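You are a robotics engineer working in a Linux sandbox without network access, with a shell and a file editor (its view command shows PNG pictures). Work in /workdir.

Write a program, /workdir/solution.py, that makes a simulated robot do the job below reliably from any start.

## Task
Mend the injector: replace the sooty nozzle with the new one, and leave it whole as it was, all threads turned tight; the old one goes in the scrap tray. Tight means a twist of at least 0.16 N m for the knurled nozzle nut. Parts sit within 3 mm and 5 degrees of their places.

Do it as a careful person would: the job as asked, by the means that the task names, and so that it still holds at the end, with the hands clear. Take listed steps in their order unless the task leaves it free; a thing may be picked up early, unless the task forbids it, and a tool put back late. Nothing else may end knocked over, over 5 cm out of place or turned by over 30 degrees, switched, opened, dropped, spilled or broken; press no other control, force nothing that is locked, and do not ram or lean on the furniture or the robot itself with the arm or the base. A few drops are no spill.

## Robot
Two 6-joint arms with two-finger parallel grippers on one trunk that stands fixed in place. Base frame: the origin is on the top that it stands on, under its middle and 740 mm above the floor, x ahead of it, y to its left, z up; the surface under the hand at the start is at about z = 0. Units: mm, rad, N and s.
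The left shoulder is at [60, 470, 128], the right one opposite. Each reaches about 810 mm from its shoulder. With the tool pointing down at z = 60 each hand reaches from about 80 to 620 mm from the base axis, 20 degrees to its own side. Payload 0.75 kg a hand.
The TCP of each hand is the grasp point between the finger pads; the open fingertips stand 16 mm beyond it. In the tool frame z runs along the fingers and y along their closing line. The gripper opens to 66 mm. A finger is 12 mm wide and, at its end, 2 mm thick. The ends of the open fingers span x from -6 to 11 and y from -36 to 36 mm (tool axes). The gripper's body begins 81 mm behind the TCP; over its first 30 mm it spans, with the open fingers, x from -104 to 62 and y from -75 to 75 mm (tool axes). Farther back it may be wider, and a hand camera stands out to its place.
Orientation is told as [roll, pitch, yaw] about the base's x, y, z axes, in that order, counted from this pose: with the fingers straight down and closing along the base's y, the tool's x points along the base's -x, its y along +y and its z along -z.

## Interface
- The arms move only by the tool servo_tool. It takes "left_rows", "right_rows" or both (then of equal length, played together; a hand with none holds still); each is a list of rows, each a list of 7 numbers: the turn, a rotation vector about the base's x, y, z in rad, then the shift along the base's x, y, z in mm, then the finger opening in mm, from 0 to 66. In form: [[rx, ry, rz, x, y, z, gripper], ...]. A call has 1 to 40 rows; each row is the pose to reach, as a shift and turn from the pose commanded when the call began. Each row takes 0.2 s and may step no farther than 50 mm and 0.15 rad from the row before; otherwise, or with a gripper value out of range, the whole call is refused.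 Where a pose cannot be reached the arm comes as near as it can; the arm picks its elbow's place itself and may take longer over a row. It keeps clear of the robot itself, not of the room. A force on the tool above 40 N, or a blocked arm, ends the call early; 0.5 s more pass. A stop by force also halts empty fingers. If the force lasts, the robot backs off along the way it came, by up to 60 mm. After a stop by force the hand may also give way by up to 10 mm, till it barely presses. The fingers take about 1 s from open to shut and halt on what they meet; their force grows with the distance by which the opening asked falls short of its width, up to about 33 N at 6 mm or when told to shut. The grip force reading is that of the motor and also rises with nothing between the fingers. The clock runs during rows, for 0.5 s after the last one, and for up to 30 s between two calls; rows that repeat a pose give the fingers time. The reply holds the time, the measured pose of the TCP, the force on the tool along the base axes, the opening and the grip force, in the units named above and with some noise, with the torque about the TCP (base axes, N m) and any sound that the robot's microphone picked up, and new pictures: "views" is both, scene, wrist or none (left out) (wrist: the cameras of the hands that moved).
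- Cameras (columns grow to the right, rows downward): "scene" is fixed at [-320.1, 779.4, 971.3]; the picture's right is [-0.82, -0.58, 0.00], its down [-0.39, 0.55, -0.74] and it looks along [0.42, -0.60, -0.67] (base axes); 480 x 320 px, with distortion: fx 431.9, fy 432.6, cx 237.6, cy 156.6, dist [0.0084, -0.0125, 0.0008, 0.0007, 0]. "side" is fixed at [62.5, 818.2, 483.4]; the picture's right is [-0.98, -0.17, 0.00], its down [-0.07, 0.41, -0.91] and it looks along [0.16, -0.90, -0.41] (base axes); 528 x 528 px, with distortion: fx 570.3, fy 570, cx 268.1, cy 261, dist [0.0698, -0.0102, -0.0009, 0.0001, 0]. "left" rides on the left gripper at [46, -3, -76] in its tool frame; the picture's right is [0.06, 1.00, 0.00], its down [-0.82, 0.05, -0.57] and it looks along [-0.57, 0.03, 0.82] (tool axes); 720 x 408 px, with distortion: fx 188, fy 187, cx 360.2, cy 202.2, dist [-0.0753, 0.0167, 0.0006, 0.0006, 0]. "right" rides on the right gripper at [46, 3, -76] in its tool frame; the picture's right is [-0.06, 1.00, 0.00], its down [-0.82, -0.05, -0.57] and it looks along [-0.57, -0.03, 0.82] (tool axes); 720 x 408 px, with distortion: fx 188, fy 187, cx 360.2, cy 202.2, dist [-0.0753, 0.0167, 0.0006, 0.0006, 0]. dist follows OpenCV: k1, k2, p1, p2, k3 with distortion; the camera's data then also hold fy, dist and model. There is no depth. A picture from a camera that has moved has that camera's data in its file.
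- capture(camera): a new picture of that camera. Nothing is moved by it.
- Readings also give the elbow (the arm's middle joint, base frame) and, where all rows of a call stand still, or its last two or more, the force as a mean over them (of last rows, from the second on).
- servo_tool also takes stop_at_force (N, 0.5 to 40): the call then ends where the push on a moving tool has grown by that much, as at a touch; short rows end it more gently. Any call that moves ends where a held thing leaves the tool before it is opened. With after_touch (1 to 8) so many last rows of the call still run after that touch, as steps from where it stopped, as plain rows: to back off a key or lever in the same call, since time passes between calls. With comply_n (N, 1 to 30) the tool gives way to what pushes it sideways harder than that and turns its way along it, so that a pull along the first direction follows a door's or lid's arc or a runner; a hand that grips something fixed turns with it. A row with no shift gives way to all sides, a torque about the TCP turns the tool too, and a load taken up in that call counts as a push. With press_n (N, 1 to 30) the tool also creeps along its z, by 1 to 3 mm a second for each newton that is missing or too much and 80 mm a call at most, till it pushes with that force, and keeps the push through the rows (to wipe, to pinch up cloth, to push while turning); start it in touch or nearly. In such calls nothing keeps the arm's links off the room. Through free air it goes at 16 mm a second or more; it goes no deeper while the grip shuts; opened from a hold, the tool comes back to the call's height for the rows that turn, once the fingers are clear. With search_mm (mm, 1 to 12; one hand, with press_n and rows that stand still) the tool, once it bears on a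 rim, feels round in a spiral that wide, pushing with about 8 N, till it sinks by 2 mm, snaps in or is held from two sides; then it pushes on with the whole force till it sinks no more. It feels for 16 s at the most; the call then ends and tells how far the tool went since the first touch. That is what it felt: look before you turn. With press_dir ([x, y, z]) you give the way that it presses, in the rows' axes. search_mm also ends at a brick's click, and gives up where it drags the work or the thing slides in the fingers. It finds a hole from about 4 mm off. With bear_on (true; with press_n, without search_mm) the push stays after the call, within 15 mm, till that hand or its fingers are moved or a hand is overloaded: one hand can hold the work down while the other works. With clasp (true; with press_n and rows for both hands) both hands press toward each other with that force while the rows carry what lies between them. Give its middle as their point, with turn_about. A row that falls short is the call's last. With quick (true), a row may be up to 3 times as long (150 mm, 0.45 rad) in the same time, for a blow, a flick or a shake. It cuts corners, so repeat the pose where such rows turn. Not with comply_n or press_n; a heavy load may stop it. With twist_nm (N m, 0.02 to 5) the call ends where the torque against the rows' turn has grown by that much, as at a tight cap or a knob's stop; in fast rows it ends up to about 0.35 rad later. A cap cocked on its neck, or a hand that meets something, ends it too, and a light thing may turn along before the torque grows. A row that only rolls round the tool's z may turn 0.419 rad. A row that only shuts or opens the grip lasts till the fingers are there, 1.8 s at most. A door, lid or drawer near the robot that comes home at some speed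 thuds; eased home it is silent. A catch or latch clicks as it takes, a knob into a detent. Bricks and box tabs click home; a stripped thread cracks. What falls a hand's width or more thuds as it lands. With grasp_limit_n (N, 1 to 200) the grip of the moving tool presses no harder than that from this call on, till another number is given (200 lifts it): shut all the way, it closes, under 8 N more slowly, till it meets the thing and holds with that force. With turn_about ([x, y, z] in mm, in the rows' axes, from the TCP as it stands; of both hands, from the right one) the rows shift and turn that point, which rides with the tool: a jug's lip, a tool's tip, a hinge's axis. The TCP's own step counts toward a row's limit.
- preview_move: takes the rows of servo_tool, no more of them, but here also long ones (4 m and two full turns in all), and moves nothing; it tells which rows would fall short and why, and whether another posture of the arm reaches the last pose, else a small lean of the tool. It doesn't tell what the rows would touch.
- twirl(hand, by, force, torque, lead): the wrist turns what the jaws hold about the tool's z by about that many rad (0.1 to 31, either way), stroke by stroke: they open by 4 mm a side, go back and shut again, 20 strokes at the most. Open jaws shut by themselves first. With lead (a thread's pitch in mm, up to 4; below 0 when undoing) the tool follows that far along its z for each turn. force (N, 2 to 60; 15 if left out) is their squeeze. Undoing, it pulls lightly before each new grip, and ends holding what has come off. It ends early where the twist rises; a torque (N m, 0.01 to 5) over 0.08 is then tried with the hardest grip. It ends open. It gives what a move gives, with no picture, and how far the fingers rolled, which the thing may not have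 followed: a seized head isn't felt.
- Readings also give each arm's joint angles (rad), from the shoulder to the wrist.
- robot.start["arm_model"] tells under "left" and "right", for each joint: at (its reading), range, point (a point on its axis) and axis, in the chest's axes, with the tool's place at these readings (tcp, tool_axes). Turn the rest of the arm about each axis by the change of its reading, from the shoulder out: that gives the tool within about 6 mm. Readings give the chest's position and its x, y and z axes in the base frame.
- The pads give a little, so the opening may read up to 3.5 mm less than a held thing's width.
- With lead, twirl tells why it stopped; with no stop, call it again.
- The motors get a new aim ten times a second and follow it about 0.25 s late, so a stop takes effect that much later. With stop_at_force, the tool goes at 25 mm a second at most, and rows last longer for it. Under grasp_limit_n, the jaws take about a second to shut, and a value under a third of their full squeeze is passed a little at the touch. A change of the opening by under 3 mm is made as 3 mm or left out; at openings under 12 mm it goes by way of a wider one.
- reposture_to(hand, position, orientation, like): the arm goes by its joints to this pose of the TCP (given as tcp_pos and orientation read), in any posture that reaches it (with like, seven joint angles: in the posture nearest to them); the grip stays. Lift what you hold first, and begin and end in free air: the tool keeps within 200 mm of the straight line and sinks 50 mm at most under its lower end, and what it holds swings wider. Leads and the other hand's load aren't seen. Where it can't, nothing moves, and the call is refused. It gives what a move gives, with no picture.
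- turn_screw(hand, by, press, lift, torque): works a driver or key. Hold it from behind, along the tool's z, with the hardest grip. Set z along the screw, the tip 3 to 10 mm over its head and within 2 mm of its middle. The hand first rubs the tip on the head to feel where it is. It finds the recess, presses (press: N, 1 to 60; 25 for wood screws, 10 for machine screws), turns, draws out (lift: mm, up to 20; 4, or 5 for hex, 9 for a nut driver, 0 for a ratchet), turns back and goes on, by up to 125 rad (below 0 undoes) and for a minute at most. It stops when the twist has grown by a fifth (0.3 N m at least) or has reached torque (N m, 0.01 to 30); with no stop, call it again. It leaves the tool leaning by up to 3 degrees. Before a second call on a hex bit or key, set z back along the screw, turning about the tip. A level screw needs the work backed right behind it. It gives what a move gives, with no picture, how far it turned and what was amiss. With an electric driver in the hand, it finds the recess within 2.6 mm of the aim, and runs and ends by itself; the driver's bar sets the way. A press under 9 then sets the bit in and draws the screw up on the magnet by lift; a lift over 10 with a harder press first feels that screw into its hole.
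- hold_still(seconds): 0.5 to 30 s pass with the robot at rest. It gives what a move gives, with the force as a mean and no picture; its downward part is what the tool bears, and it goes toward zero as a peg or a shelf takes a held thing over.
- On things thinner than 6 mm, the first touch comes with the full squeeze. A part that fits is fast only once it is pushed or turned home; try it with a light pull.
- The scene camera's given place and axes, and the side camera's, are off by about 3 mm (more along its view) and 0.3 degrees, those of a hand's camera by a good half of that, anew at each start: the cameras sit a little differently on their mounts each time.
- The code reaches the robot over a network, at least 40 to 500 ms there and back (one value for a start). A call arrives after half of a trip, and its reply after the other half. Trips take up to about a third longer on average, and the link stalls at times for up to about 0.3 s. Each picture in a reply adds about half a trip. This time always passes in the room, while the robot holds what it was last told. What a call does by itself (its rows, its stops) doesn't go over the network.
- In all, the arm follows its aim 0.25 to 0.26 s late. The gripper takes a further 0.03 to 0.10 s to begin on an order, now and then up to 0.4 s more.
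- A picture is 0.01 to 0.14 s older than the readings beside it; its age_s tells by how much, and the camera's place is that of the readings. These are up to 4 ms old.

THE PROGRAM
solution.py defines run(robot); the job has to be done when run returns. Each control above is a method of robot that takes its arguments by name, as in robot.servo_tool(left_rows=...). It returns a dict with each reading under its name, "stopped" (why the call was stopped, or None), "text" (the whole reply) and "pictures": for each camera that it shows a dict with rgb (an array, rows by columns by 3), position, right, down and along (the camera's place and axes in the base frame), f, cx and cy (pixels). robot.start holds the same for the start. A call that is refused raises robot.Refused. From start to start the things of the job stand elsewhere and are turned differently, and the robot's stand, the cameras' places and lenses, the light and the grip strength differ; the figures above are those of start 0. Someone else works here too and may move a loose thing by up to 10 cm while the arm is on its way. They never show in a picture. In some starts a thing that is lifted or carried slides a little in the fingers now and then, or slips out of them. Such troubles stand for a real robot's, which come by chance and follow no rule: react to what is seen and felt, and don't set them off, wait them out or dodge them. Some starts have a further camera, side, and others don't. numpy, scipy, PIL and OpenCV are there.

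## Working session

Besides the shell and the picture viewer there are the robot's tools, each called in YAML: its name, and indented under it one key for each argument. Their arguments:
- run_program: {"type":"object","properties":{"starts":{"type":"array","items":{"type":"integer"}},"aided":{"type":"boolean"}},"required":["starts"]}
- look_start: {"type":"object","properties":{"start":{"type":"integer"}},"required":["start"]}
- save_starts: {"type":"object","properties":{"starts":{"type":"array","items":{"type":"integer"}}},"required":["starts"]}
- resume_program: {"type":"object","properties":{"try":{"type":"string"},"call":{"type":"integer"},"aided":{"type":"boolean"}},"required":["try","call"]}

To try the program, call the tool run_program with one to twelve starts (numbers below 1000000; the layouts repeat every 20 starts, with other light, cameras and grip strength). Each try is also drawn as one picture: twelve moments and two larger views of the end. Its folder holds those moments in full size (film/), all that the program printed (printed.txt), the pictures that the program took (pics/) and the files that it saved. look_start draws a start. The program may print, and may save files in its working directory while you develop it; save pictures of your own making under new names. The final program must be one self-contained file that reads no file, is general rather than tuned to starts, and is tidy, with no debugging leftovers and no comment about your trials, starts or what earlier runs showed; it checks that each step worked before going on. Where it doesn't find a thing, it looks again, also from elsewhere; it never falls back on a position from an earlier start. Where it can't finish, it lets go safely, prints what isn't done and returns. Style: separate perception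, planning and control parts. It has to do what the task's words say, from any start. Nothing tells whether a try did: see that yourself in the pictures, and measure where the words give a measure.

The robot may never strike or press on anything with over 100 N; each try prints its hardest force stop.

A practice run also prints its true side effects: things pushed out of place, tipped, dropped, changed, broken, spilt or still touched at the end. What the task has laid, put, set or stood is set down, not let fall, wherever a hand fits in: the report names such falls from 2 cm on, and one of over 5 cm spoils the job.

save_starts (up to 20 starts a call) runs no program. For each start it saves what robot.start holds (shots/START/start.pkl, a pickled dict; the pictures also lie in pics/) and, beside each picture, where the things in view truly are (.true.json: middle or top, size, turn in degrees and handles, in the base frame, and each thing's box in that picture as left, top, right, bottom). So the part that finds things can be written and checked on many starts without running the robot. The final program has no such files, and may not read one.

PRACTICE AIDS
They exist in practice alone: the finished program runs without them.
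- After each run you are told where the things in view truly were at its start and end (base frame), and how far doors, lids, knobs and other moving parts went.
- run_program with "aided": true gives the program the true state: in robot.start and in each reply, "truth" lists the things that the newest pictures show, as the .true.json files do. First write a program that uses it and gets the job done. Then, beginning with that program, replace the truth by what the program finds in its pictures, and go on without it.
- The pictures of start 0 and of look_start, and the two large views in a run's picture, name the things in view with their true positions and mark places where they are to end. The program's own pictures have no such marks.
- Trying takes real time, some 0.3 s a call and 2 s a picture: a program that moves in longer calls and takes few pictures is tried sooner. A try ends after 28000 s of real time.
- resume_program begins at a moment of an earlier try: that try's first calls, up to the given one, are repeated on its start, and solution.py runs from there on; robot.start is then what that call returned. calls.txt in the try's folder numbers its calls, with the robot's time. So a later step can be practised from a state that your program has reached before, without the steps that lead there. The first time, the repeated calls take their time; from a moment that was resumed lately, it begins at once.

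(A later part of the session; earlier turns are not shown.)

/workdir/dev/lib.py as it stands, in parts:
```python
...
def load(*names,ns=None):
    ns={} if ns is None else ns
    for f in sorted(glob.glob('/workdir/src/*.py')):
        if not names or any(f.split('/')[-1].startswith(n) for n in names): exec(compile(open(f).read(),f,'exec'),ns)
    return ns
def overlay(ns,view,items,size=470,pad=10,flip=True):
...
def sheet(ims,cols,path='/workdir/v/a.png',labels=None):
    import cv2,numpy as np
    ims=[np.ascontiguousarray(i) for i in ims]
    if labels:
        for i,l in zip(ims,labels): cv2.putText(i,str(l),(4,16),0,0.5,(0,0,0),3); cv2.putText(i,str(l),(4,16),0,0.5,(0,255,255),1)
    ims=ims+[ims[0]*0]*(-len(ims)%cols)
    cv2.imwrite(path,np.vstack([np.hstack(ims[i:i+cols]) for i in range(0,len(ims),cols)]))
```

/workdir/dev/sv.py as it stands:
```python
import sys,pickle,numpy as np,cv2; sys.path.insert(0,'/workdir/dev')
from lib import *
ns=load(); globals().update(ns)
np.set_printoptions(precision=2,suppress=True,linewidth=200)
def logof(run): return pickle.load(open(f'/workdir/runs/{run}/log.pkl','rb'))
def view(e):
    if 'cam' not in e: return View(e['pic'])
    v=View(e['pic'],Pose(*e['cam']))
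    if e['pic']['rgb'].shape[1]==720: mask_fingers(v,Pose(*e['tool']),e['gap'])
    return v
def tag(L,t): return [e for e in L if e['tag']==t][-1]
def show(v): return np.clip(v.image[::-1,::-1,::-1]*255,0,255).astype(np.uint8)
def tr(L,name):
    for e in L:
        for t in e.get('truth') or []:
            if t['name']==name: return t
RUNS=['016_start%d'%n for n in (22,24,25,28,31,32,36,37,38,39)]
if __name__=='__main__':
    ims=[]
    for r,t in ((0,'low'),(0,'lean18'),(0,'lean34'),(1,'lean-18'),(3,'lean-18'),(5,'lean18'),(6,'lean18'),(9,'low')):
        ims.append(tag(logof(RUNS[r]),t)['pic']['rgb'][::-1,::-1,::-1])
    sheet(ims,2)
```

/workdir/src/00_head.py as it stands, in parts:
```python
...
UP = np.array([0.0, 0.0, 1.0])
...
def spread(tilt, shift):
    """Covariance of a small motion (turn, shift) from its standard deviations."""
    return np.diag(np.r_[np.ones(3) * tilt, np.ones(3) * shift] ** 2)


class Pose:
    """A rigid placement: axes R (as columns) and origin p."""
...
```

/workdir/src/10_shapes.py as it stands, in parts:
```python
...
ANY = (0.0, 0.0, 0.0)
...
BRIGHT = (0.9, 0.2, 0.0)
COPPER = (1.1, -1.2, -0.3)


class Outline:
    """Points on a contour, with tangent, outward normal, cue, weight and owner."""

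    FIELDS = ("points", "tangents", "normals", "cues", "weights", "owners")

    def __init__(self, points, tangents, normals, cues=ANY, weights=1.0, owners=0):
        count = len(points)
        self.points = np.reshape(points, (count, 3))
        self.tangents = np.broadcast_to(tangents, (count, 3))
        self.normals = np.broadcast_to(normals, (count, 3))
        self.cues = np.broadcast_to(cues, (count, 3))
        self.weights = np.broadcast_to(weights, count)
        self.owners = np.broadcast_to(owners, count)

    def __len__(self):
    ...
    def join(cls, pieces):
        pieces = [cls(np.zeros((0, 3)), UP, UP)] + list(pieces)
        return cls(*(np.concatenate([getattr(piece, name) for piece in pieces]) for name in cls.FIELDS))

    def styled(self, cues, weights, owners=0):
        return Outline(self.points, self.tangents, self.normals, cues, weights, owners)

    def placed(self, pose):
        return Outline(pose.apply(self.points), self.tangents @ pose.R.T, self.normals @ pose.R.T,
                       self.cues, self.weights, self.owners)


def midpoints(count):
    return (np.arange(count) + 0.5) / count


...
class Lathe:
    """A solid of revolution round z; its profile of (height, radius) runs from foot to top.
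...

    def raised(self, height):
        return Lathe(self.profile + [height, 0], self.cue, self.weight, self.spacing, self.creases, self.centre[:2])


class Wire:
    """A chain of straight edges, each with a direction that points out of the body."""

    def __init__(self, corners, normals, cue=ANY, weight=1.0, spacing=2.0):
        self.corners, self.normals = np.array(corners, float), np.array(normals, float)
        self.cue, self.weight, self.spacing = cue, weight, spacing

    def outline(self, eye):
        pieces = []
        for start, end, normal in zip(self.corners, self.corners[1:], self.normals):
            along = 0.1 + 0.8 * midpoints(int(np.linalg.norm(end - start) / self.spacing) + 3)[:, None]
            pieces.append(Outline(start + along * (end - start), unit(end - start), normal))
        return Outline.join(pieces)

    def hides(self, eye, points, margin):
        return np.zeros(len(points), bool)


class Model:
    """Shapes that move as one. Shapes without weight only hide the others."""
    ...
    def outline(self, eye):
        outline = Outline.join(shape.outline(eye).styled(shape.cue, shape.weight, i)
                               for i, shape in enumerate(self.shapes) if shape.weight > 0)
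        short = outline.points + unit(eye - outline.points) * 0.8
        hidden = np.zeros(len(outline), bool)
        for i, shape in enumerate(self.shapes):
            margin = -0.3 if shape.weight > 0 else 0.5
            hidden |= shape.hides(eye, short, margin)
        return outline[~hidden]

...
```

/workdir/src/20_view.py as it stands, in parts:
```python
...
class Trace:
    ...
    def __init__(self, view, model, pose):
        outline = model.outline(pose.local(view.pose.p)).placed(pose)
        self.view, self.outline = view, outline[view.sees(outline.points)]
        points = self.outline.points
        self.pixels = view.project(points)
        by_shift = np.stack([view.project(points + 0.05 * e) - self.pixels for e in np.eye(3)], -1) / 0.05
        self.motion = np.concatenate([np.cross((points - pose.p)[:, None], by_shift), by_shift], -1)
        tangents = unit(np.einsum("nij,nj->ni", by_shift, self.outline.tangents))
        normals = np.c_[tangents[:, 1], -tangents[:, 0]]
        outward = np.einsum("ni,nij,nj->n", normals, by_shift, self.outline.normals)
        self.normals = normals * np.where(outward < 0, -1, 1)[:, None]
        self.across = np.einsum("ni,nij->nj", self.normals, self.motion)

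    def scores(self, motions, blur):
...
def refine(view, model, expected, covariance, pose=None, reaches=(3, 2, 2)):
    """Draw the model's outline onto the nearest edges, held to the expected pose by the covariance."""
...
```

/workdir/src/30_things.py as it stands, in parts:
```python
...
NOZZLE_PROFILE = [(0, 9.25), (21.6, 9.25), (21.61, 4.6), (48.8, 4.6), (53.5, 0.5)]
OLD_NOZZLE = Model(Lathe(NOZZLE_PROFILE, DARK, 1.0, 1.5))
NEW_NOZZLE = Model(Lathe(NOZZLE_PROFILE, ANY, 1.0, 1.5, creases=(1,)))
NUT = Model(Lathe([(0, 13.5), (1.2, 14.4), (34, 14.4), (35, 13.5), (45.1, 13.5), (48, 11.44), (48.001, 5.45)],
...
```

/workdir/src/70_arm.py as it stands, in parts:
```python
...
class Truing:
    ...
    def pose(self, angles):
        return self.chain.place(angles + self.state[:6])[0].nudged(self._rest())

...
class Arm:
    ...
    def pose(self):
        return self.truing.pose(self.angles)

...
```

View /workdir/v/a.png

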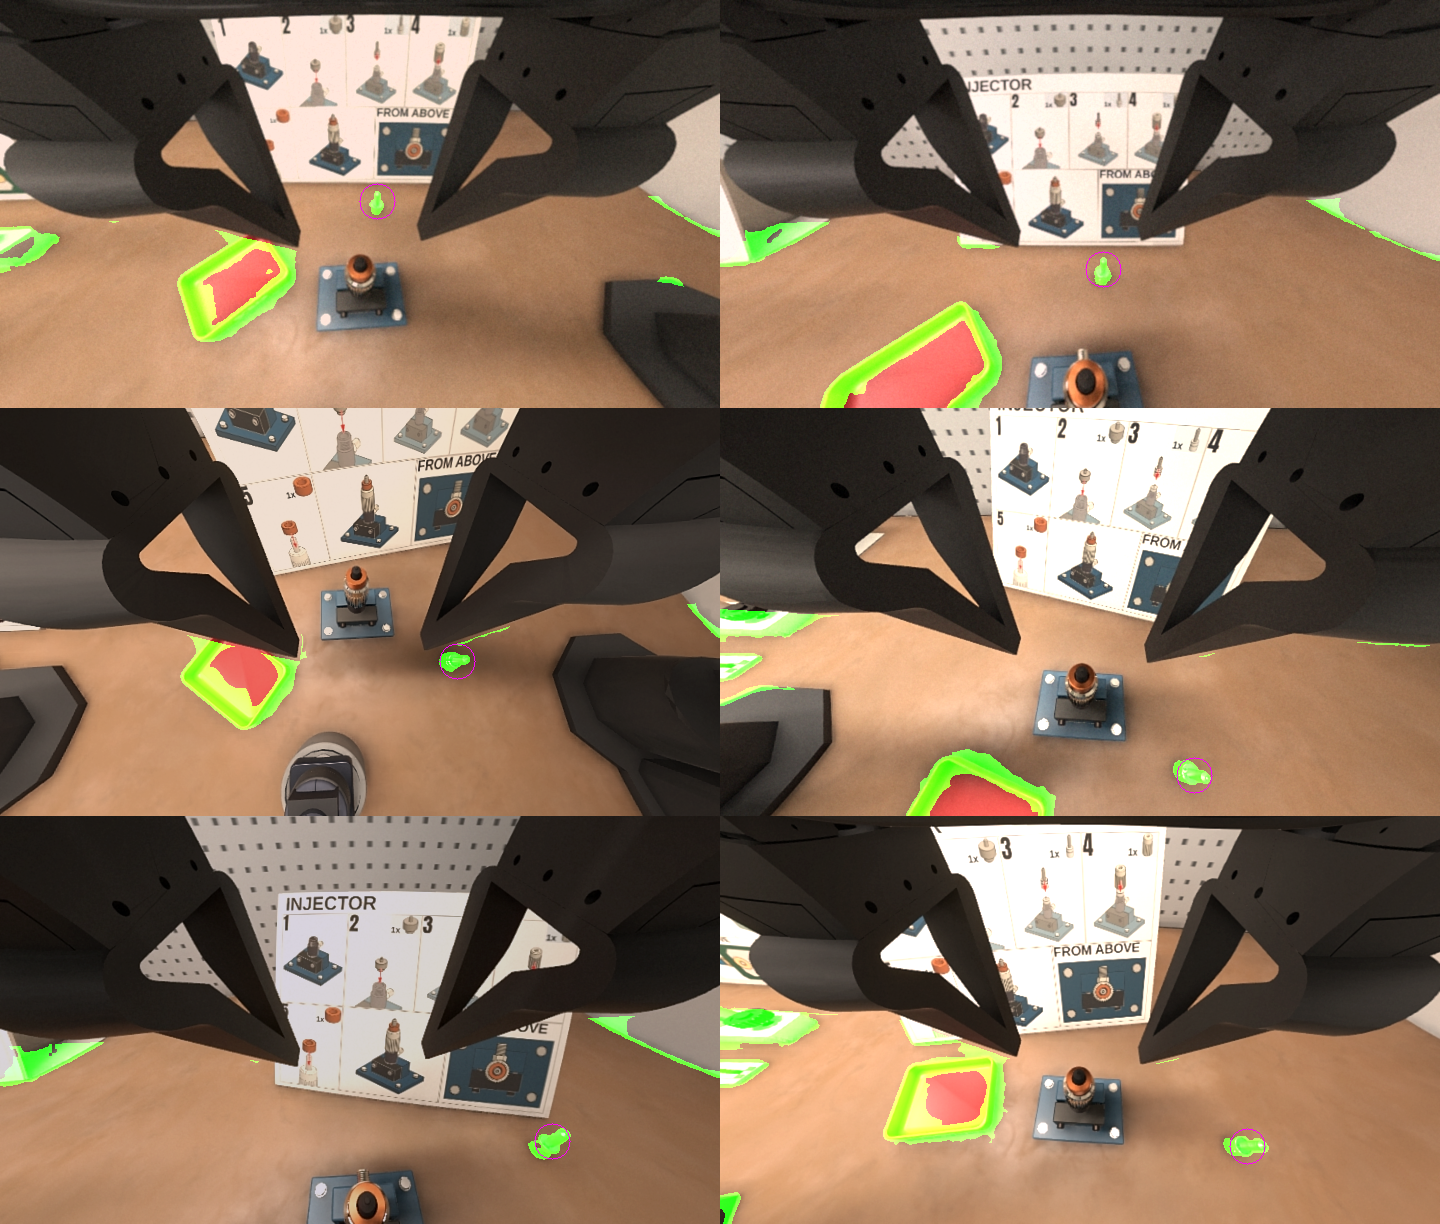

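View /workdir/v/b.png

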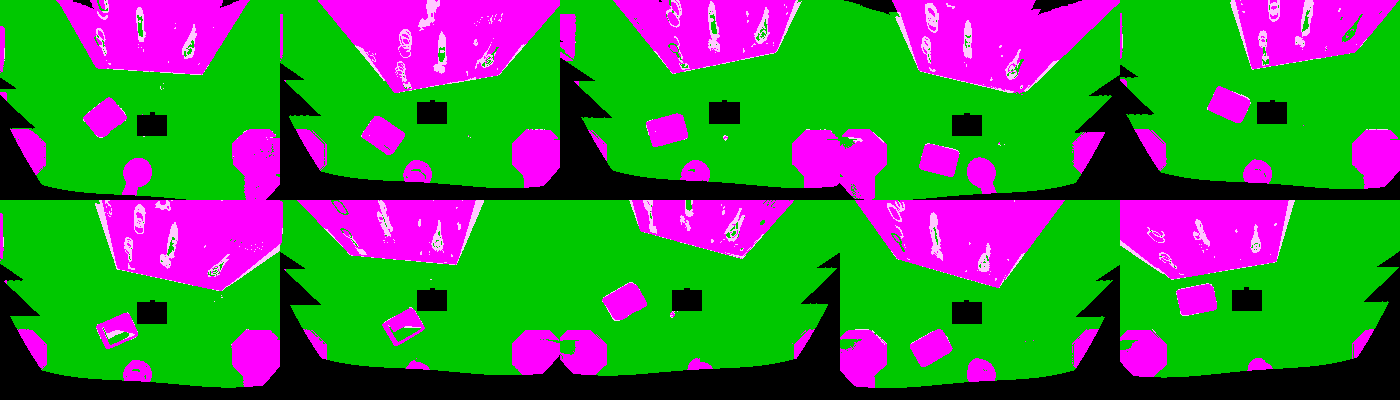

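```bash
cd /workdir && python3 - <<'EOF'
import pickle,numpy as np
np.set_printoptions(precision=2,suppress=True,linewidth=200)
s=pickle.load(open('shots/0/start.pkl','rb'))
for h in ('left','right'):
    m=s['arm_model'][h]; print(h,m['at'],m['tcp']); print(np.c_[m['point'],m['axis'],m['range']])
for n in range(0,20,3):
    s=pickle.load(open(f'shots/{n}/start.pkl','rb')); print(s['left_tcp_pos'],s['right_tcp_pos'],s['left_orientation'],s['right_orientation'])
EOF
```

```text
left [0.65206, -0.09303, 0.0, 1.43763, -0.0007, 1.80537, 0.64944] [316.2, 274.7, 171.8]
[[ 60.   470.   -48.     0.     0.    -1.    -3.05   3.05]
 [ 60.   470.     0.     0.61   0.79   0.    -1.82   1.22]
 [ 60.   470.     0.     0.     0.     0.     0.     0.  ]
 [ 85.   450.9  304.3    0.61   0.79   0.     0.03   3.11]
 [239.9  332.7  349.1   -0.77   0.59  -0.22  -3.05   3.05]
 [317.3  273.5  371.6    0.61   0.79   0.    -1.83   2.2 ]
 [316.7  274.1  266.8    0.01  -0.01   1.    -3.05   3.05]]
right [1.06605, 0.48415, 0.0, 0.63286, 0.00035, 2.0382, 1.06378] [282.1, -68.0, 169.6]
[[  60.   -470.    -48.      0.      0.      1.     -3.05    3.05]
 [  60.   -470.      0.     -0.88    0.48    0.     -1.82    1.22]
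 [  60.   -470.      0.      0.      0.      0.      0.      0.  ]
 [ 153.   -301.7   237.8    -0.88    0.48    0.      0.03    3.11]
 [ 239.9  -144.3   325.5     0.43    0.79    0.44   -3.05    3.05]
 [ 283.4   -65.6   369.4    -0.88    0.48    0.     -1.83    2.2 ]
 [ 282.7   -66.9   264.6    -0.01   -0.01   -1.     -3.05    3.05]]
[316.0, 274.8, 299.7] [282.1, -67.9, 297.6] [0.005, 0.005, -0.002] [-0.012, 0.005, 0.002]
[283.8, 62.3, 297.8] [310.9, -169.8, 298.6] [0.01, 0.005, -0.002] [-0.009, 0.007, 0.002]
[304.3, 181.9, 299.2] [276.7, -87.7, 297.7] [0.009, 0.005, -0.002] [-0.012, 0.007, 0.002]
[261.0, 127.1, 298.4] [280.4, -75.4, 297.6] [0.011, 0.007, 0.0] [-0.01, 0.007, 0.002]
[300.2, 470.5, 326.0] [285.5, -210.6, 299.7] [0.0, 0.005, 0.0] [-0.007, 0.003, 0.0]
[303.0, 183.7, 299.1] [283.3, -63.7, 297.8] [0.009, 0.007, 0.0] [-0.011, 0.005, 0.0]
[287.3, 207.9, 299.5] [300.5, -470.1, 326.2] [0.007, 0.005, -0.002] [-0.002, 0.007, 0.0]
```

```bash
cd /workdir && python3 - <<'EOF'
import re
# ---- shapes: rings and ridges
p='src/10_shapes.py'; s=open(p).read()
s=s.replace('''COPPER = (1.1, -1.2, -0.3)
''','''COPPER = (1.1, -1.2, -0.3)
GLINT = (0.0, 0.3, 0.9)
''')
s=s.replace('''    """Points on a contour, with tangent, outward normal, cue, weight and owner."""

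    FIELDS = ("points", "tangents", "normals", "cues", "weights", "owners")

    def __init__(self, points, tangents, normals, cues=ANY, weights=1.0, owners=0):''','''    """Points on a contour, with tangent, outward normal, cue, weight and an outward offset in pixels."""

    FIELDS = ("points", "tangents", "normals", "offsets", "cues", "weights")

    def __init__(self, points, tangents, normals, offsets=0.0, cues=ANY, weights=1.0):''')
s=s.replace('''        self.cues = np.broadcast_to(cues, (count, 3))
''','''        self.offsets = np.broadcast_to(offsets, count)
        self.cues = np.broadcast_to(cues, (count, 3))
''').replace('''        self.owners = np.broadcast_to(owners, count)
''','')
s=s.replace('''    def styled(self, cues, weights, owners=0):
        return Outline(self.points, self.tangents, self.normals, cues, weights, owners)''','''    def styled(self, cues, weights):
        return Outline(self.points, self.tangents, self.normals, self.offsets, cues, weights)''')
s=s.replace("                       self.cues, self.weights, self.owners)","                       self.offsets, self.cues, self.weights)")
s=s.replace('''
    def raised(self, height):
        return Lathe(self.profile + [height, 0], self.cue, self.weight, self.spacing, self.creases, self.centre[:2])
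''','')
s=s.replace('''class Wire:''','''class Ring:
    """A thin bright line round z, where a chamfer or a groove catches the light."""

    def __init__(self, height, radius, weight=1.0, spacing=1.5):
        self.height, self.radius = height, radius
        self.cue, self.weight, self.spacing = GLINT, weight, spacing

    def outline(self, eye):
        angles = np.arctan2(eye[1], eye[0]) + (midpoints(int(2.6 * self.radius / self.spacing)) - 0.5) * 2.6
        radial = np.c_[np.cos(angles), np.sin(angles), 0 * angles]
        points = radial * self.radius + UP * self.height
        return Outline.join(Outline(points, np.cross(UP, radial), side * (radial - UP), 1.1) for side in (-1, 1))

    def hides(self, eye, points, margin):
        return np.zeros(len(points), bool)


class Wire:''')
s=s.replace('''    def raised(self, height):
        return Model(*(shape.raised(height) for shape in self.shapes))

''','')
s=s.replace('''styled(shape.cue, shape.weight, i)
                               for i, shape in enumerate(self.shapes) if shape.weight > 0)''','''styled(shape.cue, shape.weight)
                               for shape in self.shapes if shape.weight > 0)''').replace("for i, shape in enumerate(self.shapes):\n            margin","for shape in self.shapes:\n            margin")
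open(p,'w').write(s)
p='src/20_view.py'; s=open(p).read()
s=s.replace('''        self.across = np.einsum("ni,nij->nj", self.normals, self.motion)
''','''        self.pixels += self.normals * self.outline.offsets[:, None]
        self.across = np.einsum("ni,nij->nj", self.normals, self.motion)
''')
open(p,'w').write(s)
p='src/30_things.py'; s=open(p).read()
s=s.replace('''NEW_NOZZLE = Model(Lathe(NOZZLE_PROFILE, ANY, 1.0, 1.5, creases=(1,)))''','''NEW_NOZZLE = Model(Lathe(NOZZLE_PROFILE[:2], ANY, 0.4, 1.5), Lathe(NOZZLE_PROFILE[2:], ANY, 0.7, 1.5, creases=(1,)),
                   Ring(21.4, 9.0), Ring(13.5, 9.1, 0.6))''')
open(p,'w').write(s)
EOF
cat > dev/cal9.py <<'EOF'
exec(open('/workdir/dev/sv.py').read().split("if __name__")[0])
from scipy.optimize import minimize
# brute-force bundle on the merit of refine
def model(g): return Model(Lathe([(0,9.25),(21.6,9.25)],ANY,0.4,1.5),Lathe([(21.61,4.6),(g[4],4.6),(53.5,0.5)],ANY,0.7,1.5,creases=(1,)),Ring(g[0],g[1]),Ring(g[2],g[3],0.6))
I=[]
for r,idx in (('012_start0',(3,4,5,16)),('013_start0',(3,4,5,16))):
    L=logof(r)
    for i in idx:
        e=L[i]; z=94 if i==16 else 0; I.append((view(e),Pose(None,[*e['fit'][1][:2],z]),spread(0.003,[2,2,0.7])))
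g=np.array([21.4,9.0,13.5,9.1,48.8])
def fits(g): return [refine(v,model(g),p,c,reaches=(3,2,2,2)) for v,p,c in I]
for it in range(2):
  for k,vals in ((2,np.arange(9,17,0.5)),(0,np.arange(20,23,0.3)),(1,np.arange(8.3,9.31,0.2)),(3,np.arange(8.5,9.31,0.2)),(4,np.arange(47.5,50.5,0.4))):
    m=[]
    for x in vals: g[k]=x; m.append(sum(f.support for f in fits(g)))
    g[k]=vals[np.argmax(m)]; print(k,g[k],np.round(m,2))
F=fits(g); ims=[overlay(ns,v,[(model(g),f.pose)],375,8) for (v,p,c),f in zip(I,F)]; print([(f.pose.p,round(f.support,2)) for f in F])
sheet(ims,4)
EOF
python3 dev/cal9.py
```

```text
2 12.5 [4.43 4.47 4.52 4.61 4.74 4.91 5.1  5.2  5.18 5.03 4.82 4.64 4.46 4.27 4.22 4.4 ]
0 21.200000000000003 [4.89 5.02 5.14 5.2  5.22 5.17 5.05 4.89 4.71 4.55]
1 9.099999999999998 [4.14 4.47 4.87 5.15 5.24 5.15]
3 8.5 [5.29 5.19 5.11 5.24 5.24]
4 49.89999999999999 [5.16 5.18 5.23 5.27 5.36 5.42 5.44 5.38]
2 9.0 [5.44 5.44 5.44 5.44 5.44 5.44 5.44 5.44 5.44 5.44 5.44 5.44 5.44 5.44 5.44 5.44]
0 21.500000000000004 [5.12 5.23 5.34 5.4  5.44 5.45 5.41 5.32 5.23 5.16]
1 9.299999999999997 [4.53 4.77 5.08 5.31 5.45 5.47]
3 8.5 [5.47 5.07 4.76 4.68 4.57]
4 49.89999999999999 [5.18 5.21 5.27 5.33 5.4  5.44 5.47 5.39]
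[(array([329.87, -35.53,   0.03]), np.float64(0.71)), (array([329.84, -35.85,   0.08]), np.float64(0.68)), (array([329.29, -35.41,   0.05]), np.float64(0.71)), (array([274.15,  50.26,  93.85]), np.float64(0.68)), (array([330.1 , -35.01,   0.03]), np.float64(0.65)), (array([329.79, -35.25,   0.01]), np.float64(0.66)), (array([329.02, -34.9 ,  -0.02]), np.float64(0.7)), (array([274.23,  49.65,  93.88]), np.float64(0.68))]
```

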